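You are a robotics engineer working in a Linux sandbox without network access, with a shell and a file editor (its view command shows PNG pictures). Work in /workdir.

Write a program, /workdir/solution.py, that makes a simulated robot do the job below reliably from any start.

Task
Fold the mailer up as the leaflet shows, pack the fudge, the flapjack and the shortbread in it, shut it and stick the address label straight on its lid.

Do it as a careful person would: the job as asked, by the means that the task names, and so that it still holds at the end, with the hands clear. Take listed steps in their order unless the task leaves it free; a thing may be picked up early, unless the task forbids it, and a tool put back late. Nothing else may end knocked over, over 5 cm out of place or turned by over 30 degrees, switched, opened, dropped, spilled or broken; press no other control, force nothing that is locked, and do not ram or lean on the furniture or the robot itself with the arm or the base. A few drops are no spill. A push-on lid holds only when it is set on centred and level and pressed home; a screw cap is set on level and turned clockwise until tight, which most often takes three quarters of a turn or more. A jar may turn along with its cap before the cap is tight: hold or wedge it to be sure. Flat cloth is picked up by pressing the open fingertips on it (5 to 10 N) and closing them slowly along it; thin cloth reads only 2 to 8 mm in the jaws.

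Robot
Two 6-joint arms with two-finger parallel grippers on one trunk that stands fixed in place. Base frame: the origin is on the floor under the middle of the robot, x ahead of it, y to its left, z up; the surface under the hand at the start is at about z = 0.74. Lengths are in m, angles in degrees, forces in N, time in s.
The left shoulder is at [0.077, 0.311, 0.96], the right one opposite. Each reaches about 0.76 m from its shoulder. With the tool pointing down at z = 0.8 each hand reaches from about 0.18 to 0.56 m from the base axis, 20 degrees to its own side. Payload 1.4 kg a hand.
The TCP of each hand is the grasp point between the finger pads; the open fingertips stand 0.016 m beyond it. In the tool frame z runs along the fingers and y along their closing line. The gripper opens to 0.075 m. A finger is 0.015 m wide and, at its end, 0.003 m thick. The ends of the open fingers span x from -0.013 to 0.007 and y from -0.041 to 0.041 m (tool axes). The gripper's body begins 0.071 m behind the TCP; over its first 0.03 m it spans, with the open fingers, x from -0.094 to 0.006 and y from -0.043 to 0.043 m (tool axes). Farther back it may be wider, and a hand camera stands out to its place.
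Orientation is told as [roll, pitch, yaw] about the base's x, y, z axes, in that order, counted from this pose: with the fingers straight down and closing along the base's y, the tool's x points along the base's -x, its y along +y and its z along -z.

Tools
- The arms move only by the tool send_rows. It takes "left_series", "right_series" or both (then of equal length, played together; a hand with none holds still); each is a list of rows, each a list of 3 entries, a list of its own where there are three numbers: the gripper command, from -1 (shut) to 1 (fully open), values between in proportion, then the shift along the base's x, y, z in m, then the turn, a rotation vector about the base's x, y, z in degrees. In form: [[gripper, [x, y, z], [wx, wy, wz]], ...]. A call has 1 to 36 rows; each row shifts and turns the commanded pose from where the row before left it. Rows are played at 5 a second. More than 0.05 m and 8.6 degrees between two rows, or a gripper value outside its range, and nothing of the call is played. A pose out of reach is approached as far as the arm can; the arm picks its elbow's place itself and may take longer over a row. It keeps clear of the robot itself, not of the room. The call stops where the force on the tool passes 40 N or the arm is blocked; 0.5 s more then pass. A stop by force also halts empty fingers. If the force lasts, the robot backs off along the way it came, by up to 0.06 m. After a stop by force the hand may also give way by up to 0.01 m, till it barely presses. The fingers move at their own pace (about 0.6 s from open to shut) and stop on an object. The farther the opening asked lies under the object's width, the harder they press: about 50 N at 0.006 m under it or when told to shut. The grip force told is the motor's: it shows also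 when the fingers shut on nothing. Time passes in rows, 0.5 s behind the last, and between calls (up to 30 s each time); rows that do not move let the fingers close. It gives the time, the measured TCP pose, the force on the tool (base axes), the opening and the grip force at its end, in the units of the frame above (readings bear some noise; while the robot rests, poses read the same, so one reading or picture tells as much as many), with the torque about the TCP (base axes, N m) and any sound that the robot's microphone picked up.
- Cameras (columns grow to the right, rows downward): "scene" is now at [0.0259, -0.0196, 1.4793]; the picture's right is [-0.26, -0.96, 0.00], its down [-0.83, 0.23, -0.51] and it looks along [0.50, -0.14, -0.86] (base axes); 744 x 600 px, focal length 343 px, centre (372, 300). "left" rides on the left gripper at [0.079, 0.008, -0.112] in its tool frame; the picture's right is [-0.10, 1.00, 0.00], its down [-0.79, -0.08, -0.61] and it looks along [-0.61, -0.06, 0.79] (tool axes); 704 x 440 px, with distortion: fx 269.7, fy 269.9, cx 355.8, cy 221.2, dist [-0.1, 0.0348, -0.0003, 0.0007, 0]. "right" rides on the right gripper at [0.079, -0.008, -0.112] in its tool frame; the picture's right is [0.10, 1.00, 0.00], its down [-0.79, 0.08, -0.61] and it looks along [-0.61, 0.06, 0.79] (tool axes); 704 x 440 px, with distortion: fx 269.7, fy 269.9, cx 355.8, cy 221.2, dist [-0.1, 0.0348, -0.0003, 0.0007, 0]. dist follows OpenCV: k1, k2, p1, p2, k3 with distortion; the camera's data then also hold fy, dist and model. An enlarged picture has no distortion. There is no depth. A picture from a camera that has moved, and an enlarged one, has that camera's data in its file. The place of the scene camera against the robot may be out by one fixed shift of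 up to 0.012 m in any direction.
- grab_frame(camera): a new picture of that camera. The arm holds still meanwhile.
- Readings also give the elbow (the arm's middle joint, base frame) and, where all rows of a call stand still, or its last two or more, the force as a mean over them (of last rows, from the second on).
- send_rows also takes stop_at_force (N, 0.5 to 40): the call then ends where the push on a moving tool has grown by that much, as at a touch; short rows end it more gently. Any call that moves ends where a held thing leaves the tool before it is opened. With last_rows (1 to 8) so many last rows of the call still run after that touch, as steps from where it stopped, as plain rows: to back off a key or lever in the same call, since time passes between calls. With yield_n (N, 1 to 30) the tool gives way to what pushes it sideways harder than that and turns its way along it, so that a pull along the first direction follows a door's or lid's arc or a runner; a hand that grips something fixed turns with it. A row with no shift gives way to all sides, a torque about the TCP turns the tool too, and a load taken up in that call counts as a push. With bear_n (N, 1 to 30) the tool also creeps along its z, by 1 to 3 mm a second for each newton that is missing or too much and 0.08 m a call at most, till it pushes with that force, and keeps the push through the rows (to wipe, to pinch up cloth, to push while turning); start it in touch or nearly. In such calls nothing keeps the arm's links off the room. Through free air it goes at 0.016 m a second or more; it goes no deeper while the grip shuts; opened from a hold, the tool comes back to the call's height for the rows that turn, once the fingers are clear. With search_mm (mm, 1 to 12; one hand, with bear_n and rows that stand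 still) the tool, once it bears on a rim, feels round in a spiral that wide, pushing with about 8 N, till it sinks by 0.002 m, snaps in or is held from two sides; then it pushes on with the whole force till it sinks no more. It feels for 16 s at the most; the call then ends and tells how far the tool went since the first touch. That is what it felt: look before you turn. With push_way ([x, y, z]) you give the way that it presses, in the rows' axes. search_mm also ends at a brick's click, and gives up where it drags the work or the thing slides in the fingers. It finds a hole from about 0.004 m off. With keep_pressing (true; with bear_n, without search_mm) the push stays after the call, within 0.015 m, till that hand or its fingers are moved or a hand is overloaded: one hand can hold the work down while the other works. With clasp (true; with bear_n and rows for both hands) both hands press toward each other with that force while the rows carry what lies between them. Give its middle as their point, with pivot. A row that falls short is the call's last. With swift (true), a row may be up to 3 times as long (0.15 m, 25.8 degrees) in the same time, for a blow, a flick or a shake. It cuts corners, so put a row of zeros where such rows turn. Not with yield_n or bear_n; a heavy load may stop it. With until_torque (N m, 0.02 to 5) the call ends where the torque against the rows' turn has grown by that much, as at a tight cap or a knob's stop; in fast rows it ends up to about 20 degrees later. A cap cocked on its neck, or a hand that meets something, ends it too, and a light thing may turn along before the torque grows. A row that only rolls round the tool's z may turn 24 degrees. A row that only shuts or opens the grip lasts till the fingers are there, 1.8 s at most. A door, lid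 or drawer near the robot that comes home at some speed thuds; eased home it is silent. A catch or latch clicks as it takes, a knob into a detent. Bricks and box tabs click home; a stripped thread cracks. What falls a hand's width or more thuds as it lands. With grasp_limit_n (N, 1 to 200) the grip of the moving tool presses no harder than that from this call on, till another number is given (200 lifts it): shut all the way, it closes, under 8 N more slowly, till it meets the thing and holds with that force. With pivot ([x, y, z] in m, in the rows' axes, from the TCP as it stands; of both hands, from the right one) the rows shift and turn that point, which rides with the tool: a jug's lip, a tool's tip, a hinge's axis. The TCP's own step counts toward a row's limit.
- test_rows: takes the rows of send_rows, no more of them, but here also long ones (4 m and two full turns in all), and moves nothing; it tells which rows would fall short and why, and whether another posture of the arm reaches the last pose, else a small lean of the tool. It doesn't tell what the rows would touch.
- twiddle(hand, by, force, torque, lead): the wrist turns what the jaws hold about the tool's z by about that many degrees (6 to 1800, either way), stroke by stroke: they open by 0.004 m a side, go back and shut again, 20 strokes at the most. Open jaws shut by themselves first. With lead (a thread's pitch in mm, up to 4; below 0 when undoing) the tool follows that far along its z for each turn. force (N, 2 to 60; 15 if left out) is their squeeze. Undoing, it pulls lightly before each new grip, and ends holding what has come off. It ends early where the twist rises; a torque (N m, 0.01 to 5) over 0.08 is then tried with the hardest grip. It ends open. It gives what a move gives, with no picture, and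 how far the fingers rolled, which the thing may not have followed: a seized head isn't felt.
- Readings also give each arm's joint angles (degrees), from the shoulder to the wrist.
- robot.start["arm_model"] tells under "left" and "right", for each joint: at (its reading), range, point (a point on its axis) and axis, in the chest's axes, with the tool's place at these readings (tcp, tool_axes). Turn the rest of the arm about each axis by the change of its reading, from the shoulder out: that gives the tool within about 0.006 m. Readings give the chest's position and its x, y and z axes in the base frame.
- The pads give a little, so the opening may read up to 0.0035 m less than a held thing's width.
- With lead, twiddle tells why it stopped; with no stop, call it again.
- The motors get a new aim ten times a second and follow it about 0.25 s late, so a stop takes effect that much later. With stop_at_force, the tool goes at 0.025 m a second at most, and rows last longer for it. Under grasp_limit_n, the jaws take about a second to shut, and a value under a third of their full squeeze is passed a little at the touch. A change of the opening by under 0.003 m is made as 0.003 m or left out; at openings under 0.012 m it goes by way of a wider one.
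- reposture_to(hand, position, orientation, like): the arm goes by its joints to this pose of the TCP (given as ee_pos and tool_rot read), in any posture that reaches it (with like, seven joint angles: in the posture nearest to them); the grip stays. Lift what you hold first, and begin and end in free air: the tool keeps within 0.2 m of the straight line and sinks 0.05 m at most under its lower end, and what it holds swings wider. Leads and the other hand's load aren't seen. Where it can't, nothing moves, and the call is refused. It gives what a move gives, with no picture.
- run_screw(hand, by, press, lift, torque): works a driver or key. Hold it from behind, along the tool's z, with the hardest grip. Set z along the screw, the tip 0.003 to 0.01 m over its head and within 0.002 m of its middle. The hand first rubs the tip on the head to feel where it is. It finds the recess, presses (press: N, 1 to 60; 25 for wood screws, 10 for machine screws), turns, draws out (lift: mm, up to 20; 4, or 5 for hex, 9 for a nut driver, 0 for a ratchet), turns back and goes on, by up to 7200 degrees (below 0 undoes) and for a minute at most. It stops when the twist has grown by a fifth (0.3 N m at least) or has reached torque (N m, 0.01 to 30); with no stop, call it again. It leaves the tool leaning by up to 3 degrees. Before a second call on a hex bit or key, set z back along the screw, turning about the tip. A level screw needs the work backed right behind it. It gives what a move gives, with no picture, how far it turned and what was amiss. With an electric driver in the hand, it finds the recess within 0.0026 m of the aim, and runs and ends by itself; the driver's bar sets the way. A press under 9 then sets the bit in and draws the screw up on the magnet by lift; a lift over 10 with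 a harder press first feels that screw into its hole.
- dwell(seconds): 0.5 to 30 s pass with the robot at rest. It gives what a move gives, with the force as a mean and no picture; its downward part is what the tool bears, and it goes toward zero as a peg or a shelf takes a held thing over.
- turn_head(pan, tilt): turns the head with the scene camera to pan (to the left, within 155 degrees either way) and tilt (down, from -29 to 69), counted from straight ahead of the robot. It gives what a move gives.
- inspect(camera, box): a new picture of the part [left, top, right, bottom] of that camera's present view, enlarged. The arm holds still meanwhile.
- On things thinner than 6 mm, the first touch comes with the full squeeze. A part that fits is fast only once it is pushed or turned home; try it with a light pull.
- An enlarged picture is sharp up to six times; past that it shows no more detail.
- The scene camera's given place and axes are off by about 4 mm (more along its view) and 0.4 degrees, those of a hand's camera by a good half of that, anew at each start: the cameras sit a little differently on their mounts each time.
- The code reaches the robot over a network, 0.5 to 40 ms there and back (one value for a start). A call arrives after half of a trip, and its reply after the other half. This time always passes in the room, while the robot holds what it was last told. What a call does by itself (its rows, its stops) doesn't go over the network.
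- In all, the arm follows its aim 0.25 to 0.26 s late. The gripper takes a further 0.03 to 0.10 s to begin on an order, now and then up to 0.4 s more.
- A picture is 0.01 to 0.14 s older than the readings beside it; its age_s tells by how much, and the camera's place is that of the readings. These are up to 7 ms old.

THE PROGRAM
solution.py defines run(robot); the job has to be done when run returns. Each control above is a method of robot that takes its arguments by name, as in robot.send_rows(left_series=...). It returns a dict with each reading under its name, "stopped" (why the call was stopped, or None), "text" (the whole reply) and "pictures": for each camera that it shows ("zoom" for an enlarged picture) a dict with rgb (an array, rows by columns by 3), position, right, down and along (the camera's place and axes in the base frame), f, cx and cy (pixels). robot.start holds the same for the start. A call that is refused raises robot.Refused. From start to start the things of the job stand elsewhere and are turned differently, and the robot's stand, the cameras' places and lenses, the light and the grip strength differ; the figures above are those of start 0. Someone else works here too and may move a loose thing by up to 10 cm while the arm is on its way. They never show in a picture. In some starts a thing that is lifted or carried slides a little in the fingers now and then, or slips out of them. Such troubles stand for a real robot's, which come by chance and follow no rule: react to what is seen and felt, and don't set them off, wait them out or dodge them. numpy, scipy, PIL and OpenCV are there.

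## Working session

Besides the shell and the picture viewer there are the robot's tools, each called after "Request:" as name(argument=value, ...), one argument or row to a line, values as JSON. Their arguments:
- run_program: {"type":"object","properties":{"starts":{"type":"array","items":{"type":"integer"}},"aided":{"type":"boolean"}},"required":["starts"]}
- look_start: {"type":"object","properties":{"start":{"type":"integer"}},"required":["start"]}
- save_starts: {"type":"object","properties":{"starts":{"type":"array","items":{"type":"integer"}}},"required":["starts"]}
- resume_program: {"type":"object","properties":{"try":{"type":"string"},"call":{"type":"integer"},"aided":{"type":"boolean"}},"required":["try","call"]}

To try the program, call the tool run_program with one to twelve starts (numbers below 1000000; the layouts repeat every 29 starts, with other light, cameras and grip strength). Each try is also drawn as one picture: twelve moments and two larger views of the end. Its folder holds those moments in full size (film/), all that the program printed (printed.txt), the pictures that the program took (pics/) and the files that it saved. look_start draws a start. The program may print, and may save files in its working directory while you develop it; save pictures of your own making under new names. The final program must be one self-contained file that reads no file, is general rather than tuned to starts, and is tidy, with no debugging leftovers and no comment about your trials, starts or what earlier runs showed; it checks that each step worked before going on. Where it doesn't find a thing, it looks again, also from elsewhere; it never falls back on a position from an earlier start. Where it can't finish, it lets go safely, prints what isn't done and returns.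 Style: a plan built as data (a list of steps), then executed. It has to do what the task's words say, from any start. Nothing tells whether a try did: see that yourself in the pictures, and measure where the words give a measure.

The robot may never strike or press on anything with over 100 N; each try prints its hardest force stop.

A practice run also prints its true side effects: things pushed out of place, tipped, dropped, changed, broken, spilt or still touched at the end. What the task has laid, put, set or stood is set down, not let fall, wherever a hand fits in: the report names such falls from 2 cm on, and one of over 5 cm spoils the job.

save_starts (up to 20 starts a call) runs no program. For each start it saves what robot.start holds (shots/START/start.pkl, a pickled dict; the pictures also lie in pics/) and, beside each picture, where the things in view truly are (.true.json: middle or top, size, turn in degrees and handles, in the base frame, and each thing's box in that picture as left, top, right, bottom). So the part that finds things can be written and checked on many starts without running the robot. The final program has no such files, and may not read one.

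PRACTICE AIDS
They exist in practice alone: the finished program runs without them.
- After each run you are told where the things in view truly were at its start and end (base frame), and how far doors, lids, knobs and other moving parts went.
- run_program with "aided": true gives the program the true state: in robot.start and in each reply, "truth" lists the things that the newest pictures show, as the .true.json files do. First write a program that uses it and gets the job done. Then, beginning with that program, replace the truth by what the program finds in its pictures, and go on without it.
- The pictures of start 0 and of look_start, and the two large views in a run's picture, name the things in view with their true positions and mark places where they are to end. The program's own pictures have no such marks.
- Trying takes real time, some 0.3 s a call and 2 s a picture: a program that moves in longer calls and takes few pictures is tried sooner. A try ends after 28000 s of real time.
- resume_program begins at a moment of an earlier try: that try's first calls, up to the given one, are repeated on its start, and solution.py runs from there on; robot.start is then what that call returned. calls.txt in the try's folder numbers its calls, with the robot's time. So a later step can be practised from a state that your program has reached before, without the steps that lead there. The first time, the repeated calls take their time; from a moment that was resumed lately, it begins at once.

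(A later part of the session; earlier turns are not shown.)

```bash
cd /workdir && sed -n 1,330p src/d_job.py
```

```text
# ---------------------------------------------------------------- the job
WORK_X = 368
WALL = 68.7
LID, FLAP = 131, 249.4
LID_TOP = 70
SOLE = V(.7, 0, 18.5)       # on the level of the fingers' lowest corner, under the middle of a sweet that is held at 30 degrees


def finger(hand, width):
    """The tip of the finger that faces the lid, when the hand stands over the front wall with its camera outward."""
    return V(-2, -SIDE[hand] * (width / 2 + 1.5), 16)


class Job(Rig):
    def survey(self):
        """Finds the mailer, learns the arms' errors on it, and notes what stands round it."""
        self.park()
        self.take(self.robot.turn_head(pan=0, tilt=60))
        self.find_blank(ez=10, wx=.4, wy=.4)
        self.calibrate()
        self.stand_aside(*SIDE)
        sweets, label = [self.locate_sweet(name) for name in TINTS], self.locate_label()
        self.blocks = [Block(sweet.middle, sweet.way, size) for sweet in sweets for size in (V(120, 88, BOARD), SWEET + BOARD * Z)]
        self.blocks.append(Block(label.middle + 38 * label.way, label.way, FEEDER))
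        self.park()

    def locate_sweet(self, name):
        return self.search(name, 'left', lambda view, centre, radius: find_sweet(view, name, centre, radius, TABLE + BOARD), V(440, 270), 360)

    def locate_label(self):
        return self.search('label', 'right', lambda view, centre, radius: find_label(view, centre, radius, TABLE + FEEDER[2]), V(410, -400), 280)

    # ------------------------------------------------------------ the front and back walls
    def front_pinch(self, hand, x, lean, tilt, width, press=12, jaws=None):
        """One fingertip in the front crease, with the jaws that wide."""
        s = SIDE[hand]
        R = spin(X, -tilt) @ spin(Y, s * lean) @ axes(-Z, s * X)
        return Aim(V(s * x, FRONT + 2.3, CARD), R, width if jaws is None else jaws, finger(hand, width) + 7 * X, -press * Z)

    def best_pinch(self, goal):
        """The hand, the place along the front wall and the lean that best reach both the mailer and the goal; and how well they do."""
        def ease(style):
            here = [self.front_pinch(*style, -2, OPEN), self.front_pinch(*style, -2, OPEN, 0).moved(70 * Z), self.front_pinch(*style, 50, 64)]
            return min(self.ease(style[0], here), self.ease(style[0], [self.front_pinch(*style, 0, 30, 0)], goal))

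        styles = [(hand, x, lean) for lean in (25, 35, 45) for x in (40, -40, 70, -70) for hand in SIDE]
        style = max(styles, key=lambda style: min(ease(style), 8))
        return style, ease(style)

    def drag(self, y):
        """Drags the flat mailer toward the working place under two fingertips."""
        hand = 'left' if self.box['y'] > 0 else 'right'
        on = Aim(V(SIDE[hand] * 30, -20, CARD), spin(Y, SIDE[hand] * 25) @ axes(-Z, SIDE[hand] * X), OPEN, TIP + 7 * X)
        by = np.clip(V(WORK_X - self.box['x'], y - self.box['y'], 0), -50, 50) @ self.frame.R
        pull = 5 * unit(by) - 14 * Z
        self.move({hand: [on.moved(70 * Z), on.moved(15 * Z)]})
        self.move({hand: [on, on._replace(force=-7 * Z), on._replace(force=-14 * Z), on._replace(force=pull), on.moved(by, force=pull)]}, step=10, rest=1)
        self.move({hand: [on.moved(by, force=-7 * Z), on.moved(by), on.moved(by + 80 * Z)]})
        self.park(hand)

    def raise_front(self):
        """Pinches the front wall from its crease to its edge, tips it up stroke by stroke, and draws the mailer by it to the working place."""
        swept = [(243 * s, y, z) for s in (1, -1) for y, z in ((-120, 0), (-90, 0), (70, 0), (95, 50))] + [(-258, -10, 16)]
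        for _ in range(4):
            self.find_blank()
            y = self.lane(WORK_X, -70, swept)
            style, ease = self.best_pinch(frame_at(WORK_X, y))
            if ease > 2:
                break
            self.drag(y)
        hand = style[0]

        def pinch(*how, **more):
            return self.front_pinch(*style, *how, **more)

        self.move({hand: [pinch(-2, OPEN, 0).moved(90 * Z), pinch(-2, OPEN, 0).moved(30 * Z)]}, rest=1)
        self.look_down(hand, front=10)
        self.move({hand: [pinch(-2, OPEN, 0).moved(14 * Z)]})
        self.settle(hand)
        self.move({hand: [pinch(-2, OPEN, 0), pinch(-2, OPEN, 7), pinch(-2, OPEN)]}, step=7, rest=1)
        for span in (WALL + 1, WALL - 7):
            self.move({hand: [pinch(-2, span, jaws=0)]}, rest=4, grasp_limit_n=9)
            span = self.arm[hand].width
            if span > 45:
                self.move({hand: [pinch(50, span, jaws=0)]}, turn=5, rest=1)
                self.move({hand: [pinch(35, span, jaws=0), pinch(35, OPEN), pinch(35, OPEN)]})
            self.move({hand: [pinch(-2, OPEN)]}, rest=1)
        self.move({hand: [pinch(0, width) for width in np.linspace(OPEN, CARD, 10)]}, rest=3, grasp_limit_n=25)
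        self.move({hand: [pinch(0, CARD, 0, 0)]}, rest=2, grasp_limit_n=200)
        self.take_front(hand)
        self.slide(hand, x=WORK_X, y=y, yaw=-90)
        self.free_front()

    def take_front(self, hand):
        if not 1 < self.arm[hand].width < 5:
            raise Trouble('the front wall is not in the jaws')
        self.box['front'] = 93.
        self.attach(hand, 'front')
        self.box['front'] = 90.
        self.move({hand: [self.carry(hand)]})

    def grip_front(self, hand, x=70, z=10, lean=32):
        """Sets one fingertip in the front crease and closes the other on the wall, which stands it upright."""
        s = SIDE[hand]
        R = spin(X, -3) @ spin(Y, s * lean) @ axes(-Z, s * X)

        def pinch(width, gap=0):
            return Aim(V(s * x, FRONT + 3 + gap, z), R, width, finger(hand, max(width, CARD)))

        wide = min(WALL * cos(self.box['front']) + 24, OPEN)
        self.move({hand: [pinch(wide, 5).moved((130 - z) * Z), pinch(wide, 5).moved((80 - z) * Z)]})
        self.move({hand: [pinch(wide, 5)] + [pinch(width) for width in np.arange(wide - 12, 4, -7)] + [pinch(0)]}, step=25, rest=2, grasp_limit_n=200)
        self.take_front(hand)

    def hold_front(self, hand, *how):
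        """Has that hand hold the front wall, unless it does so already."""
        if hand not in self.grips:
            self.free_front()
            self.look(front=5, back=10, lid=6)
            self.grip_front(hand, *how)

    def free_front(self):
        for hand in list(self.grips):
            self.let_go(hand)
        self.box['front'] = 84. if self.box['outerL'] else 45.
        self.park()

    def let_go(self, hand, back=100):
        """Opens the jaws and draws them off along the fingers."""
        free = self.aim(hand)._replace(width=30, force=np.zeros(3))
        self.move({hand: [free]}, rest=1)
        self.move({hand: [free.moved(-back * free.R[:, 2])]})
        self.grips.pop(hand, None)

    def slide(self, hand, **place):
        """Draws the mailer over the table by the wall in that hand."""
        start, end = (V(box['x'], box['y'], box['yaw']) for box in (self.box, dict(self.box, **place)))
        path = [self.carry(hand, x=x, y=y, yaw=yaw).moved(8 * Z) for x, y, yaw in (start, self.waypoint(start, end), end)]
        self.move({hand: path + [self.carry(hand, **place)]}, step=25, turn=4, rest=1)
        self.box.update(place)
        self.shift((self.now(hand).point - self.aim(hand).point) * V(1, 1, 0))

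    def nearer_hand(self):
        return 'left' if self.box['y'] > 8 else 'right'

    def fold_back(self):
        """Pins the back wall to the table, and swings the base over it by the front wall."""
        hand = self.nearer_hand()
        other, s = OTHER[hand], SIDE[hand]
        self.hold_front(hand, 70, 10, 25)
        self.slide(hand, x=308, yaw=-90)

        def swing(up, wall, across, along):
            force = across * V(0, sin(up), cos(up)) + along * V(0, cos(up), -sin(up))
            return self.carry(hand, pitch=-up, front=wall - up).moved(2 * BACK * V(0, 1 - cos(up), sin(up)), force=force)

        pin = Aim(V(-s * 70, BACK + 56, CARD), spin(X, -12) @ spin(Y, -s * 25) @ axes(-Z, -s * X))
        self.move({other: [pin.moved(90 * Z), pin.moved(15 * Z)]})
        self.move({other: [pin, pin._replace(force=-14 * Z)]}, step=8, rest=1)
        self.move({hand: [swing(up, 90 + up / 8, 2 + up / 30, 1) for up in (15, 30, 45, 60, 75, 93)]}, step=20, rest=1)
        self.insist(hand, Y)
        across = self.aim(hand).force[1]
        self.move({hand: [swing(93, 101, across, 12)]}, rest=1)
        self.move({other: [pin, pin.moved(V(-s * 20, 10, 30)), pin.moved(V(-s * 120, 10, 130))]})
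        self.move({hand: [swing(up, 102, across, along) for up, along in ((102, 10), (115, 7), (128, 5), (140, 5))]}, step=20, rest=1)
        self.wait(10)
        back = (125, 2.5, 3), (105, 1.5, 3), (85, 0, 2), (60, 0, 0), (40, 0, 0), (20, 0, 0), (0, 0, 0)
        self.move({hand: [swing(up, 90 + up / 12, across, along) for up, across, along in back]}, step=20, rest=1)
        self.box['back'] = 65.
        self.slide(hand, x=WORK_X + 7)
        self.park(other)
        self.look([dict(back=back) for back in (65., 45., 20.)], back=6, lid=3, front=3, bearL=5, bearR=5)
        if self.box['back'] < 45:
            raise Trouble('the back wall has not stayed up')

    def set_back(self):
        """Bends the back wall nearly flat onto the base by its ear, so that it stays upright afterwards."""
        other = next(iter(self.grips), self.nearer_hand())
        hand = OTHER[other]
        s, ear = SIDE[hand], 'bear' + 'LR'[SIDE[hand] > 0]
        grip = Aim(V(s * 130, BACK + 44, CARD / 2), axes(V(-s * cos(55), -sin(55), 0), Y))

        def bend(wall, kink=0, force=0):
            return self.on(ear, grip, back=wall, **{ear: -kink}).about(TIP - 20 * Z)._replace(force=-force * Z)

        self.hold_front(other)
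        self.slide(other, x=WORK_X + 7, y=self.lane(WORK_X + 7, self.box['y'], [(s * 268, y, 42) for y in (-20, 10, 40)]), yaw=-90)
        astride = bend(self.box['back'] + 7)._replace(width=40)
        self.move({hand: [astride.moved(V(s * 90, 0, 70)), astride.moved(-45 * astride.R[:, 2])]})
        self.settle(hand)
        self.move({hand: [astride, astride._replace(width=0)]}, step=15, rest=1, grasp_limit_n=200)
        if not 1 < self.arm[hand].width < 5:
            raise Trouble('the back ear is not in the jaws')
        self.let_go(other)
        self.park(other)
        arc = (80, 0, 4), (100, 0, 6), (120, 0, 8), (138, 14, 12), (147, 34, 16), (155, 54, 19)
        self.move({hand: [bend(*each) for each in arc]}, turn=5, rest=1)
        self.insist(hand, -Z, 2, 6)
        self.wait(10)
        self.move({hand: [bend(wall, kink, force / 2) for wall, kink, force in arc[-2:1:-1]] + [bend(105), bend(90)]}, turn=5, rest=1)
        self.let_go(hand, 60)
        self.move({hand: [self.aim(hand).moved(V(s * 90, -20, 40))]})
        self.park()
        self.box.update(front=42., **{ear: -20.})
        self.look([dict(back=back) for back in (90., 75.)], back=6, lid=3, front=8, bearL=8, bearR=8)
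        if self.box['back'] < 78:
            raise Trouble('the back wall does not stand upright')

    # ------------------------------------------------------------ the side walls
    def fold_ears(self, hand):
        """Brings that side of the mailer where the hand has room, and turns its two ears in."""
        s, side, other = SIDE[hand], 'LR'[SIDE[hand] > 0], OTHER[hand]
        self.hold_front(other, *((50, 40, 40) if self.box['outerL'] else (70, 10, 32)))
        reach = [(s * x, y, z) for x, z in ((256, 16), (322, 60)) for y in (-40, 0, 30)]
        self.slide(other, x=380, y=self.lane(380, 0 if s > 0 else self.box['y'], reach), yaw=-90)
        self.look(back=5, lid=3, **{'bear' + side: 10})
        self.fold_ear(hand, 'back')
        if s < 0:
            self.draw_back_up(hand)
        self.fold_ear(hand, 'front')
        self.park(hand)
        self.look(back=5, lid=3, **{'bear' + side: 10, 'fear' + side: 10})

    def fold_ear(self, hand, wall):
        """Pushes an ear well past square with the shut fingers."""
        s = SIDE[hand]
        name = wall[0] + 'ear' + 'LR'[s > 0]

        def push(angle, off=5, force=0):
            face = self.on(name, Aim(V(s * 140, (BACK + 32) * (1 if wall == 'back' else -1), -off), np.eye(3), force=force * Z), **{name: angle})
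            if wall == 'front':
                return face._replace(R=spin(Y, s * 38) @ axes(-Z, s * X))
            return face._replace(R=spin(Z, -s * .4 * angle) @ spin(Y, s * 42) @ axes(-Z, -Y))

        first = int(min(self.box[name], 0))
        start = push(first, 22)
        self.move({hand: [start.moved(V(s * 70, 0, 90)), start.moved(V(s * 30, 0, 30)), start]})
        self.move({hand: [push(angle, force=.5 + angle / 100) for angle in np.linspace(first, 144 if wall == 'back' else 134, 13)]}, rest=1)
        self.wait(4)
        self.move({hand: [push(angle, off) for angle, off in ((130, 5), (110, 8), (90, 14), (80, 24))]})
        self.move({hand: [self.aim(hand).moved(V(s * 50, -30 * (wall == 'back'), 70))]})
        self.box[name] = 80.

    def draw_back_up(self, hand):
        """Draws the back wall upright by its folded ear."""
        grip = Aim(V(SIDE[hand] * 97, BACK + 31, 33), axes(V(0, -cos(46), -sin(46)), Z))
        astride = self.on('back', grip, back=78).moved(SIDE[hand] * 4 * X, width=42)
        self.move({hand: [astride.moved(-70 * astride.R[:, 2]), astride]})
        self.move({hand: [self.on('back', grip, back=78)]}, rest=2, grasp_limit_n=200)
        self.move({hand: [self.on('back', grip, back=angle) for angle in (84, 96)]}, turn=4, rest=2)
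        self.move({hand: [self.on('back', grip, back=88)]})
        self.let_go(hand, 70)

    def roll_side(self, hand):
        """Lifts a side wall, rolls it over the ears and presses its tabs into the slots."""
        s, other = SIDE[hand], OTHER[hand]

        def tip(x, z, lean, width=0, push=(0, 0)):
            R = spin(X, 15) @ spin(Y, s * lean) @ axes(-Z, -Y)
            return Aim(V(s * x, -20, z), R, width, V(-2, np.sign(R[0, 1]) * -s * (width / 2 + 1.5), 16), V(-s * push[0], 0, push[1]))

        def astride(z, width, inward, down, lean=0):
            aim = tip(101, z, lean, width, (inward, -down))
            return aim._replace(at=aim.at * V(1, -1, 1) + np.sign(aim.at[1]) * 1.5 * Y)

        def braced(force):
            return [self.carry(other)._replace(force=s * force * X)]

        self.hold_front(other, *((50, 40, 40) if self.box['outerL'] else (70, 10, 32)))
        self.move({other: [self.carry(other, roll=-s * 10).moved((98 * sin(10) + 2) * Z)], hand: [tip(262, 110, 28)]})
        self.move({hand: [tip(259, 24, 28), tip(240, 17, 34), tip(225, 16, 42)]}, step=20)
        self.move({hand: [tip(217, 52, 48)], other: [self.carry(other)]}, step=15)
        self.move({hand: [tip(185, 80, 48, 20, (1, 1)), tip(140, 98, 40, 50, (2.5, .5)), tip(92, 108, 25, 70, (4, 0)),
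                          tip(68, 100, 18, 70, (5, -3)), tip(52, 84, 14, 66, (5, -6)), tip(50, 68, 12, 62, (4, -7))], other: braced(2)}, step=12, rest=1)
        self.move({hand: [astride(54, 46, 8, 8, 8), astride(42, 40, 8, 10, 3)], other: braced(4)}, step=6, rest=1)
        self.move({hand: [astride(28, 32, 8, 10, 2), astride(24, 20, 8, 7, 2)]}, step=6, rest=1)
        shut, clicks = astride(27, 9, 0, 0)._replace(width=0), self.clicks
        self.move({hand: [shut], other: braced(0)}, rest=4, grasp_limit_n=200)
        self.move({hand: [shut]}, rest=3, grasp_limit_n=12)
        for force in (8, 15, 21):
            if self.clicks < clicks + 2:
                self.move({hand: [shut._replace(force=-force * Z)]}, rest=2)
        self.move({hand: [shut._replace(width=22, force=-5 * Z)]}, rest=2, grasp_limit_n=200)
        self.let_go(hand, 70)
        ridge = Aim(V(s * 93, -12, 71), axes(-Z, s * X), 40)
        self.move({hand: [ridge.moved(V(s * 10, -10, 28)), ridge.moved(12 * Z)]})
        self.move({hand: [ridge._replace(force=-force * Z) for force in (0, 7, 14, 20)]}, step=8, rest=3)
        self.move({hand: [ridge, ridge.moved(V(s * 10, -10, 40))]})
        self.box.update({name + 'LR'[s > 0]: 90. for name in ('fear', 'bear', 'outer', 'top', 'inner')}, back=89.)
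        self.park(hand)
        if self.clicks < clicks + 2:
            raise Trouble('the tabs have not clicked into their slots')

    # ------------------------------------------------------------ packing
    def bring_to_sweets(self):
        self.hold_front('left', 50, 40, 40)
        nearest = min(block.middle[1] for block in self.blocks[:-1])
        self.slide('left', x=380, y=self.lane(380, np.clip(nearest - 280, -60, 40)), yaw=-90)
        self.free_front()
        self.box['front'] = 89.
        self.look(back=2, lid=8, flap=5)

    def astride_sweet(self, sweet):
        """An aim astride a sweet that leans along it, as it must to fit in the mailer later; None if it is out of reach."""
        way = sweet.way * np.sign(sweet.way[1])
        for lean in (0, 4, -4, 8, -8):
            for end in (1, -1):
                R = spin(way, -lean) @ axes(-Z * cos(30) - end * way * sin(30), end * way)
                aim = self.frame.into(Aim(sweet.middle, R, 72, SOLE))
                if self.ease('left', [aim.moved(-20 * Z), aim.moved(70 * Z)]) > 1.5:
                    return aim

    def draw_near(self, sweet):
        """Hooks a sweet that lies too far off and draws it toward the robot."""
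        out = unit(cross(sweet.way, Z) * np.sign(sweet.way[1]))
        hook = self.frame.into(Aim(sweet.middle + 38 * out, axes(out * sin(42) - Z * cos(42), -out), 0, TIP + 7 * X))
        by = -80 * out @ self.frame.R
        self.move({'left': [hook.moved(by + 90 * Z), hook.moved(30 * Z)]})
        self.settle('left')
        self.move({'left': [hook, hook.moved(by), hook.moved(by * .85 + 25 * Z), hook.moved(by + 110 * Z)]}, step=12)
        self.stand_aside('left')

    def pick(self, name):
        """Takes a sweet by its long sides. Gives how high above its foot the fingers hold it."""
        hand = 'left'
        self.stand_aside(hand)
        sweet = self.locate_sweet(name)
        for _ in range(4):
            grip = self.astride_sweet(sweet)
```

```bash
cd /workdir && sed -n 330,620p src/d_job.py; cat src/dev.py; cat mk; cat e.py
```

```text
            grip = self.astride_sweet(sweet)
            if not grip:
                self.draw_near(sweet)
                sweet = self.locate_sweet(name)
                continue
            self.move({hand: [grip.moved(120 * Z), grip.moved(60 * Z)]}, rest=1)
            expected, sweet = sweet, find_sweet(self.hand_view(hand), name, sweet.middle, 170, TABLE + BOARD)
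            if not sweet:
                raise Trouble(f'the {name} is not under the hand')
            grip = self.astride_sweet(sweet)
            if grip and norm(sweet.middle - expected.middle) < 12 and abs(sweet.way @ expected.way) > cos(10):
                break
        else:
            raise Trouble(f'the hand has not got over the {name}')
        self.move({hand: [grip.moved(22 * Z)]})
        self.settle(hand)
        self.move({hand: [grip, grip.moved(-22 * Z)]}, step=10, rest=1)
        floor = self.now(hand).point[2]
        if floor > BOARD + 9:
            raise Trouble(f'the fingers have not got past the {name}')
        grip = grip.moved((floor + 5 - grip.point[2]) * Z)
        self.move({hand: [grip.moved(4 * Z), grip]})
        self.move({hand: [grip._replace(width=0)]}, rest=3, grasp_limit_n=12)
        height = self.now(hand).point[2] - floor
        self.move({hand: [grip.moved(15 * Z, width=0)]})
        self.check_held(name)
        self.move({hand: [grip.moved(100 * Z, width=0)]})
        return height

    def check_held(self, name):
        if abs(self.arm['left'].width - SWEET[1]) > 7:
            raise Trouble(f'the {name} is not in the jaws')

    def pack(self, name, x):
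        """Lays a sweet in the mailer, that far from its middle. The last one goes between the others, which the fingers cannot pass."""
        hand, height = 'left', self.pick(name)
        inside = Aim(V(x, 3, CARD + height if x else CARD + SWEET[2] + 3), axes(V(0, sin(30), -cos(30)), -Y), 0, SOLE)
        over = inside.moved((108 - inside.point[2]) * Z)
        self.move({hand: [over.moved(V(-190 - x, -30, 8)), over.moved(-10 * Y), over.moved(-22 * Z)]})
        self.check_held(name)
        self.move({hand: [inside.moved(25 * Z)]}, step=20)
        self.settle(hand)
        self.move({hand: [inside.moved(-2 * Z)]}, step=10, rest=1)
        self.check_held(name)
        self.move({hand: [inside._replace(width=55)]}, rest=2)
        self.move({hand: [inside.moved(25 * Z, width=55)]}, step=12)
        self.leave_box()

    def spread(self):
        """Parts the first two sweets with the opening jaws."""
        hand = 'left'
        inside = Aim(V(0, 13, CARD + 3), axes(V(0, sin(38), -cos(38)), -Y), 0, TIP + 7 * X)
        self.move({hand: [inside.moved(V(-150, -40, 110)), inside.moved(V(0, -20, 100)), inside.moved(28 * Z)]}, rest=1)
        self.settle(hand)
        self.move({hand: [inside]}, step=10, rest=1, grasp_limit_n=200)
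        self.move({hand: [inside._replace(width=width) for width in (12, 22, 32, 40, 46)]}, rest=1)
        self.move({hand: [inside.moved(25 * Z, width=42)]}, step=12)
        self.leave_box()

    def leave_box(self):
        now = self.aim('left')
        above = now.moved(V(0, -15, 105 - now.point[2]))
        self.move({'left': [above, above.moved(V(-170, -20, 20))]})

    # ------------------------------------------------------------ shutting
    def bring_to_hands(self):
        self.hold_front('right', 50, 40, 40)
        self.slide('right', x=450, y=self.lane(450, -25), yaw=-90)
        self.free_front()
        self.box['front'] = 89.

    def fold_flap(self, hand='right'):
        """Takes the tuck flap by its faces and tips it past square, bearing down on the lid so that the mailer stays put."""
        self.look(lid=8, flap=5)
        s, upright = SIDE[hand], 90 - self.box['back']

        def hold(angle, lid=0, width=0, force=0):
            grip = Aim(V(s * 22, FLAP + 44, CARD / 2), axes(V(-s * sin(33), -cos(33), 0), s * X), width)
            return self.on('flap', grip, lid=upright + lid, flap=angle)._replace(force=-force * Z)

        astride = hold(16, self.box['lid'] - upright, 50).moved(12 * Y)
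        self.move({hand: [astride.moved(V(s * 70, -50, 70)), astride.moved(-45 * astride.R[:, 2])]})
        self.settle(hand)
        self.move({hand: [astride, astride.moved(-6 * Y, width=28), hold(12, 4)]}, step=12, rest=2, grasp_limit_n=200)
        if not 1 < self.arm[hand].width < 5:
            raise Trouble('the tuck flap is not in the jaws')
        self.move({hand: [hold(35, 0, 0, 3), hold(60, -3, 0, 5), hold(80, -6, 0, 5), hold(98, -10, 0, 5)]}, turn=5, rest=1)
        self.wait(6)
        self.move({hand: [hold(78, -4, 0, 3), hold(56), hold(56, 0, 24), hold(56, 0, 24)]})
        free = self.aim(hand)
        self.move({hand: [free.moved(-35 * free.R[:, 2]), free.moved(V(s * 120, -40, 50))]})
        self.box.update(lid=upright + 2, flap=53.)
        self.park()

    def wing_grip(self, hand, angle, lid=0, width=0):
        s = SIDE[hand]
        wing = 'wing' + 'LR'[s > 0]
        aim = Aim(V(s * 127, LID + 78, CARD / 2), axes(V(-s * cos(37), -sin(37), 0), -Y), width, force=angle / 60 * Z * (width == 0))
        return self.on(wing, aim, **{wing: angle, 'lid': 90 - self.box['back'] + lid})

    def leave_wing(self, hand):
        s, free = SIDE[hand], self.aim(hand)._replace(width=13, force=np.zeros(3))
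        clear = free.moved(-34 * free.R[:, 2] + s * 3 * X)
        self.move({hand: [free]}, rest=2)
        self.move({hand: [clear]}, step=15)
        self.move({hand: [clear.moved(V(s * 90, 10, 60), R=spin(Z, s * 45) @ spin(X, -30) @ clear.R)]})

    def lid_point(self, panel, reach, lid, flap=0):
        """A point on the outside of the lid or its flap, that far beyond the crease between them."""
        return self.on(panel, Aim(V(8, FLAP + reach, 0), np.eye(3)), lid=lid, flap=flap).point

    @staticmethod
    def bracket(point, tilt, width, ahead, down, finger=1):
        """The right hand with its front (1) or back (-1) fingertip at that point."""
        return Aim(point, spin(X, tilt) @ spin(Y, 20) @ axes(-Z, X), width, V(-2, finger * width / 2, 18), V(0, ahead, -down))

    def tuck_wings(self):
        """Turns both wings in at once, so that the mailer itself is not turned, and leads the lid down till they are inside."""
        def both(*steps):
            return {hand: [self.wing_grip(hand, *step) for step in steps] for hand in SIDE}

        def bear(lid, down=0):
            return self.bracket(self.lid_point('flap', 12, lid, 52 + 2 * down), 0, 30, 0, down)

        self.look(lid=8, flap=12)
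        astride = both((8, self.box['lid'] + self.box['back'] - 90, 44))
        self.move({hand: [aim.moved(-back * aim.R[:, 2]) for back in (90, 50)] for hand, (aim,) in astride.items()})
        self.settle(*SIDE)
        self.move({hand: [aim, aim._replace(width=0)] for hand, (aim,) in astride.items()}, step=15, rest=2, grasp_limit_n=200)
        if not all(1 < arm.width < 5 for arm in self.arm.values()):
            raise Trouble('a wing is not in the jaws')
        self.move(both((25,), (45,), (65,), (80,), (93,)), turn=5, rest=1)
        self.move(both((93, 12), (92, 24), (91, 33)), step=6, turn=4, rest=1)
        self.box.update(wingL=89., wingR=89., lid=31.)
        self.leave_wing('right')
        self.look(lid=4, flap=8)
        above = bear(self.box['lid'])
        self.move({'right': [above.moved(V(150, -20, 50)), above.moved(V(0, -10, 40)), above.moved(12 * Z)]})
        self.settle('right')
        self.move({'right': [above, bear(32, 2.5)]}, step=6, rest=1)
        self.leave_wing('left')
        for each in (35, 4), (42, 4), (50, 3):
            self.move({'right': [bear(*each)]}, step=5, rest=1)
        self.insist('right', -Z, 3, 4)
        self.wait(3)
        self.move({'right': [bear(40), bear(36).moved(25 * Z), bear(36).moved(V(150, -20, 50))]}, step=25)
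        self.box['lid'] = 36.

    def tuck_flap(self):
        """Folds the flap with one fingertip, and with the other on the lid lowers the flap's edge behind the front wall."""
        hand = 'right'

        def fold(lid, flap, ahead=0, down=0):
            return self.bracket(self.lid_point('flap', 49, lid, flap), max(lid - 42, -5), 66, ahead, down)

        def press(lid, tilt, width, down):
            return self.bracket(self.lid_point('lid', -60, lid), tilt, width, 0, down, -1)

        self.look(lid=6, flap=8)
        lid, flap = self.box['lid'], self.box['flap']
        above = fold(lid, flap)
        self.move({hand: [above.moved(45 * Z), above.moved(14 * Z)]})
        self.settle(hand)
        self.move({hand: [above]}, step=6)
        for each in ((lid + 1, 75, 0, 2), (lid + 2, 92, 1.3, 2.5), (lid + 3, 105, 2.2, 2.8), (lid + 5, 115, 2.7, 3),
                     (46, 118, 2.5, 3), (52, 117, 2, 3), (58, 115, 1.8, 3), (63, 113, 1.2, 3)):
            self.move({hand: [fold(*each)]}, step=5, rest=1)
        for each in (68, 16, 71, 4), (73, 9, 75, 5), (80, 3, 75, 7), (92, 0, 75, 10):
            self.move({hand: [press(*each)]}, step=5, turn=4, rest=1)
        self.wait(10)
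        light = self.aim(hand)._replace(force=np.zeros(3))
        self.move({hand: [light, light.moved(70 * Z)]}, step=15)
        self.park()
        self.look([dict(lid=90., flap=88.), dict(lid=75., flap=85.), dict(lid=58., flap=70.)], lid=4, flap=4)
        if self.box['lid'] < 86:
            raise Trouble('the lid has not stayed shut')
        self.box.update(lid=91., flap=88.)

    # ------------------------------------------------------------ the label
    @staticmethod
    def label_grip(y, z, pitch, slant, width=0):
        """An aim for the tip of the right hand's lower finger, in the frame of a label that lies level."""
        R = spin(X, -pitch) @ axes(V(-sin(slant), cos(slant), 0), -X)
        return Aim(V(0, y, z), R, width, V(-2, -np.sign(R[2, 1]) * width / 2, 16))

    def peel_label(self):
        """Pinches the label's overhang and peels it off the feeder. Gives the slant at which the fingers hold it."""
        hand, top = 'right', FEEDER[2]
        self.stand_aside(hand)
        label = self.locate_label()
        for _ in range(3):
            feeder = frame_at(*label.middle[:2], atan(label.way[1], label.way[0]) - 90)
            style = max(((45, 15), (45, 10), (55, 15), (45, 20), (58, 20), (45, 5), (58, 27)), key=lambda style: min(5, self.ease(
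                hand, [self.label_grip(y, top + z, *style, 36) for y, z in ((-68, -17), (-70, 40), (-30, 0), (-12, 70))], feeder)))
            self.move({hand: [self.label_grip(-70, top + z, *style, 36) for z in (70, 20)]}, feeder, rest=1)
            expected, label = label, find_label(self.hand_view(hand), label.middle, 170, TABLE + top)
            if not label:
                raise Trouble('the label is not ahead of the hand')
            if norm(label.middle - expected.middle) < 12 and label.way @ expected.way > cos(8):
                break
            self.move({hand: [self.label_grip(-70, top + 70, *style, 36)]}, feeder)
        feeder = frame_at(*label.middle[:2], atan(label.way[1], label.way[0]) - 90)
        self.move({hand: [self.label_grip(-68, top - 17, *style, 36)]}, feeder)
        self.settle(hand)
        self.move({hand: [self.label_grip(-32, top - 17, *style, 36)]}, feeder, step=12, rest=1)
        self.settle(hand)
        self.move({hand: [self.label_grip(-30, top, *style, 36)]}, feeder, step=6, rest=1)
        self.move({hand: [self.label_grip(-30, top, *style, width) for width in (30, 24, 18, 12, 0)]}, feeder, rest=2, grasp_limit_n=200)
        self.move({hand: [self.label_grip(y, top + z, *style) for y, z in ((-22, 22), (-12, 48), (-12, 70))]}, feeder, step=6, rest=1)
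        self.move({hand: [self.label_grip(-12, top + 100, *style)]}, feeder)
        return style[1]

    def stick_label(self):
        """Lays the label on the lid from its far end on, pins it while the fingers slide out, and rubs it down."""
        slant, free = self.peel_label(), 68

        def hold(rise, width=0, back=0):
            return self.label_grip(45 - np.sqrt(free ** 2 - min(rise, 45) ** 2) - back, LID_TOP + rise, 30, slant, width).moved(20 * X)

        def rub(x, y, down=0, along=0):
            return Aim(V(20 + x, y, LID_TOP), spin(X, 12) @ spin(Y, -45) @ axes(-Z, -Y), force=V(0, along, -down))

        self.move({'right': [hold(100), hold(65)]}, rest=1)
        self.settle('right')
        self.move({'right': [hold(rise) for rise in (42, 30, 18, 6)]}, step=6, rest=1)
        self.move({'left': [rub(-120, 30).moved(110 * Z), rub(-12, 30).moved(40 * Z), rub(-12, 30).moved(12 * Z)]})
        self.move({'left': [rub(-12, 30), rub(-12, 30, 5)]}, step=6, rest=2)
        self.move({'right': [hold(6, 20)]}, rest=2)
        self.move({'right': [hold(6, 20, 45)]}, step=6, rest=1)
        self.move({'right': [hold(6, 20, 45).moved(V(60, -10, 70))]})
        self.park('right')
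        for x in (0, -20, 20):
            self.move({'left': [self.aim('left').moved(12 * Z, force=np.zeros(3)), rub(x, 38).moved(12 * Z)]})
            self.move({'left': [rub(x, 38, 5), rub(x, 38, 5), rub(x, 34, 5, -2), rub(x, -42, 5, -2), rub(x, -42, 5)]}, step=10)
        self.move({'left': [rub(20, -42), rub(20, -42).moved(70 * Z)]}, step=15)
        self.park()
        self.look(lid=2)
        middle = self.frame.out(rub(0, 0)).point
        label = find_label(self.zoom(middle, 130), middle, 110, middle[2])
        if not label:
            raise Trouble('the label is not on the lid')
        print(f'The label lies {abs(atan(*(label.way @ self.frame.R)[:2])):.1f} degrees off straight.')


PLAN = (
    ('find the mailer and the things round it', Job.survey),
    ('raise the front wall', Job.raise_front),
    ('raise the back wall', Job.fold_back),
    ('crease the back wall', Job.set_back),
    ('turn in the left ears', Job.fold_ears, 'left'),
    ('roll in the left wall', Job.roll_side, 'left'),
    ('turn in the right ears', Job.fold_ears, 'right'),
    ('roll in the right wall', Job.roll_side, 'right'),
    ('bring the mailer to the sweets', Job.bring_to_sweets),
    ('pack the fudge', Job.pack, 'fudge', 35),
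    ('pack the flapjack', Job.pack, 'flapjack', -35),
    ('make room between them', Job.spread),
    ('pack the shortbread', Job.pack, 'shortbread', 0),
    ('bring the mailer between the hands', Job.bring_to_hands),
    ('fold the tuck flap', Job.fold_flap),
    ('tuck in the wings', Job.tuck_wings),
    ('tuck in the flap and shut the lid', Job.tuck_flap),
    ('stick the label on', Job.stick_label),
)
TRIES = 3


def attempt(job, what, step, *details):
    """Carries out a step; after trouble the hands let go and it is begun anew."""
    for _ in range(TRIES):
        try:
            step(job, *details)
            return True
        except (Trouble, job.robot.Refused) as trouble:
            print(f'Trying to {what}: {trouble}.')
            job.withdraw()
    return False


def run(robot):
    job = Job(robot)
    for k, step in enumerate(PLAN):
        if not attempt(job, *step):
            print('Not done:', '; '.join(what for what, *_ in PLAN[k:]))
            return
    print('The mailer is folded, packed, shut and labelled.')
import json, pickle, base64, traceback, time
np.set_printoptions(precision=1, suppress=True, linewidth=220)
LOG = open('log.txt', 'a')
def log(*a): print(*a, file=LOG, flush=True)
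TN={'front':'front wall','back':'back wall','lid':'lid','flap':'tuck flap'}
for S_,s_ in(('R','right'),('L','left')):
    for a_,b_ in(('fear','front ear'),('bear','back ear'),('wing','lid wing'),('outer','outer wall'),('top','wall top'),('inner','inner wall')): TN[a_+S_]=s_+' '+b_
TR={'mailer '+v:k for k,v in TN.items()}
class Spy:
    def __init__(s, robot, n=0): s.r, s.n, s.start, s.Refused, s.T, s.last, s.said = robot, n, robot.start, robot.Refused, {}, None, ''
    def __getattr__(s, name):
        def call(**k):
            r = s.last = getattr(s.r, name)(**k); s.n += 1
            s.seen = r.get('truth') or []
            for x in s.seen: s.T[x['name']] = x
            if 'clock' in r: s.clock = r['clock']
            if 'click' in r.get('text','') or 'thud' in r.get('text',''): log(s.n,'  SOUND',[l for l in r['text'].split('\n') if 'click' in l or 'thud' in l],[k for k in r if 'ound' in k or 'hear' in k])
            if r.get('stopped'): log(s.n, '  STOP', r['stopped'][:70])
            return r
        return call
    def truth(s):
        o = []
        for x in s.seen:
            if x['name'] == 'mailer': o.append('M(%d %d %d|%g t%g)' % (*(np.array(x['centre']) * 1e3 - [0, 0, 741]).round(), x['yaw'], x['tilt']))
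            elif x['name'] in TINTS and 'mailer' in s.T:
                m = s.T['mailer']; v = (np.array(x['centre']) - m['centre']) * 1e3 @ spin(Z, m['yaw'])
                if norm(v) < 150: o.append('%s(%.0f %.0f %.0f|%.0f t%g)' % (x['name'][:3], *v, (x['yaw'] - m['yaw']) % 180 - 90, x.get('tilt', 0)))
            elif x['name'] == 'address label': o.append('LAB(%d %d %d|%g t%g)' % (*(np.array(x['centre']) * 1e3).round(), x['yaw'], x['tilt']) + str(x.get('foot_top_z')))
            elif 'now' in x and abs(x['now']) > 1.5: o.append('%s=%.0f' % (TR.get(x['name'], x['name']), x['now']))
        d = {x['name']: x for x in s.seen}
        if 'mailer back wall' not in d and 'mailer lid' in d and 'mailer' in d and abs(d['mailer lid']['now']) < 8:
            m = d['mailer']; v = (np.array(d['mailer lid']['centre']) - m['centre']) * 1e3
            o.append('back~%.0f' % atan(v[2], v @ spin(Z, m['yaw']) @ Y - BACK))
        return ' '.join(o)
def brief(b): return '(%.1f %.1f|%.1f) ' % (b['x'], b['y'], b['yaw']) + ' '.join('%s=%.0f' % (k, b[k]) for k in FLAT if abs(b[k]) > 1.5)
_fit = fit
def fit(view, box, slack, *a, **k):
    r = _fit(view, box, slack, *a, **k)
    if 'ex' not in slack and not QUIET: log('   fit', brief(r[0]), 'q%.2f' % r[2], ' '.join('%s~%.1f' % kv for kv in r[3].items() if kv[1] > 1.5))
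    return r
class Dev(Job):
    quiet = False
    def move(s, paths, *a, **k):
        import sys
        f = sys._getframe(1); s.robot.r.tag = tag = '%s:%d' % (f.f_code.co_name, f.f_lineno)
        try: return Job.move(s, paths, *a, **k)
        finally:
            r = s.robot.last; M = s.frame.R if s.box else np.eye(3)
            extra = [l[:160] for l in r['text'].split('\n') if l and not l.startswith(('left_', 'right_', 'chest', 'head', 'stopped', 'clock', 'left joints', 'right joints'))]
            o = []
            for h in paths:
                a = s.arm[h]; m = -a.miss()
                o.append(f"{h[0]} {m[:3] @ M}{m[3:] @ M} F{(a.force @ M).round().astype(int)} w{a.width:.1f}/{r[h + '_grasp_force']:.0f}")
                if LAG: o.append('lag%s' % np.round(arm_shape(h, *a.told)[0] - arm_shape(h, *a.read)[0], 2).tolist() + str(arm_shape(h, *a.read)[0].round().astype(int)))
            if tag.split(':')[0] not in ('park', 'calibrate') or extra or LAG: log(s.robot.n, '%.0fs' % r['clock'], tag, *o, *extra, s.robot.truth())
            if f.f_code.co_name in PEEK and s.box:
                cam = PEEK[f.f_code.co_name]
                if cam == 'scene': Job.zoom(s, s.frame.origin + s.frame.R @ V(0, 20, 40), 200)
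                else: s.robot.grab_frame(camera=cam if cam in SIDE else list(paths)[0])
    def zoom(s, *a):
        v = Job.zoom(s, *a); log(s.robot.n, '  zoom', s.robot.truth()); return v
    def wait(s, t): Job.wait(s, t); log(s.robot.n, 'wait', t, s.robot.truth())
    def calibrate(s):
        Job.calibrate(s)
        log('cal', *[(a.offsets, a.mount) for a in s.arm.values()], s.scene_shift, brief(s.box))
    def save(s, name):
        d = {k: v for k, v in s.__dict__.items() if k not in ('robot', 'arm', 'overview')}
        d['arm'] = {h: dict(a.__dict__, aim=tuple(a.aim)) for h, a in s.arm.items()}
        d['grips'] = {h: (p, tuple(a)) for h, (p, a) in s.grips.items()}
        d['blocks'] = [tuple(b) for b in s.blocks]
        d['overview'] = {k: v for k, v in s.overview.items() if k != 'rgb'}
        pickle.dump((s.robot.n, d), open('state_%s.pkl' % name, 'wb')); log('== saved', name, 'at call', s.robot.n, '%.0fs' % s.robot.clock, s.robot.truth())
    def load(s, blob):
        s.robot.n, d = pickle.loads(base64.b64decode(blob))
        for h, a in d.pop('arm').items(): s.arm[h].__dict__.update(a, aim=Aim(*a['aim']))
        s.__dict__.update(d); s.blocks = [Block(*b) for b in s.blocks]; s.box = dict(FLAT, **s.box); s.grips = {h: (p, Aim(*a)) for h, (p, a) in s.grips.items()}; s.overview['rgb'] = np.zeros((600, 744, 3), np.uint8)
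LAG = QUIET = False
PEEK = {}
LAST = 99
for _n in ('find_sweet', 'find_label'):
    def _w(f, n):
        def g(*a):
            r = f(*a); log('   ', n, a[1] if n == 'find_sweet' else '', r and (r.middle, round(float(atan(r.way[1], r.way[0]))), round(float(r.misfit), 1))); return r
        return g
    globals()[_n] = _w(globals()[_n], _n)
def steps(g, first):
    for k, (what, step, *details) in enumerate(PLAN):
        if not first <= k <= LAST: continue
        def spied(job, *d):
            try: step(job, *d)
            except Exception as e: log('!! step', k, what, [(f.name, f.lineno) for f in traceback.extract_tb(e.__traceback__)][1:], repr(e)[:200]); raise
        if not attempt(g, what, spied, *details): return log('GAVE UP at', k)
        g.save('%02d' % k)
def run(robot):
    g = DEV(Spy(robot))
    try:
        if STATE: g.load(STATE)
        main(g)
    except Exception:
        import sys; e = sys.exc_info(); log('EXC', [(f.name, f.lineno) for f in traceback.extract_tb(e[2])], repr(e[1])); print(repr(e[1]))
def main(g): steps(g, FIRST)
DEV = Dev
#!/usr/bin/env python3
"""mk [RUN STATE]: builds the development solution.py, optionally from a saved state"""
import os,sys,glob,base64,pickle
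st=None
if len(sys.argv)>2:
    d=glob.glob(f'/workdir/runs/{sys.argv[1]}*/state_{sys.argv[2]}.pkl')[0]; b=open(d,'rb').read(); st=base64.b64encode(b).decode(); print('resume',d.split('/')[3],pickle.loads(b)[0])
open('/workdir/solution.py','w').write(''.join(open('/workdir/'+f).read() for f in('src/a_arm.py','src/b_vis.py','src/c_rig.py','src/d_job.py','src/dev.py',os.environ.get('E','e.py')))+'\nSTATE=%r\nFIRST=%d\n'%(st,int(sys.argv[2])+1 if st and sys.argv[2].isdigit() else 0))
TRIES=1
```

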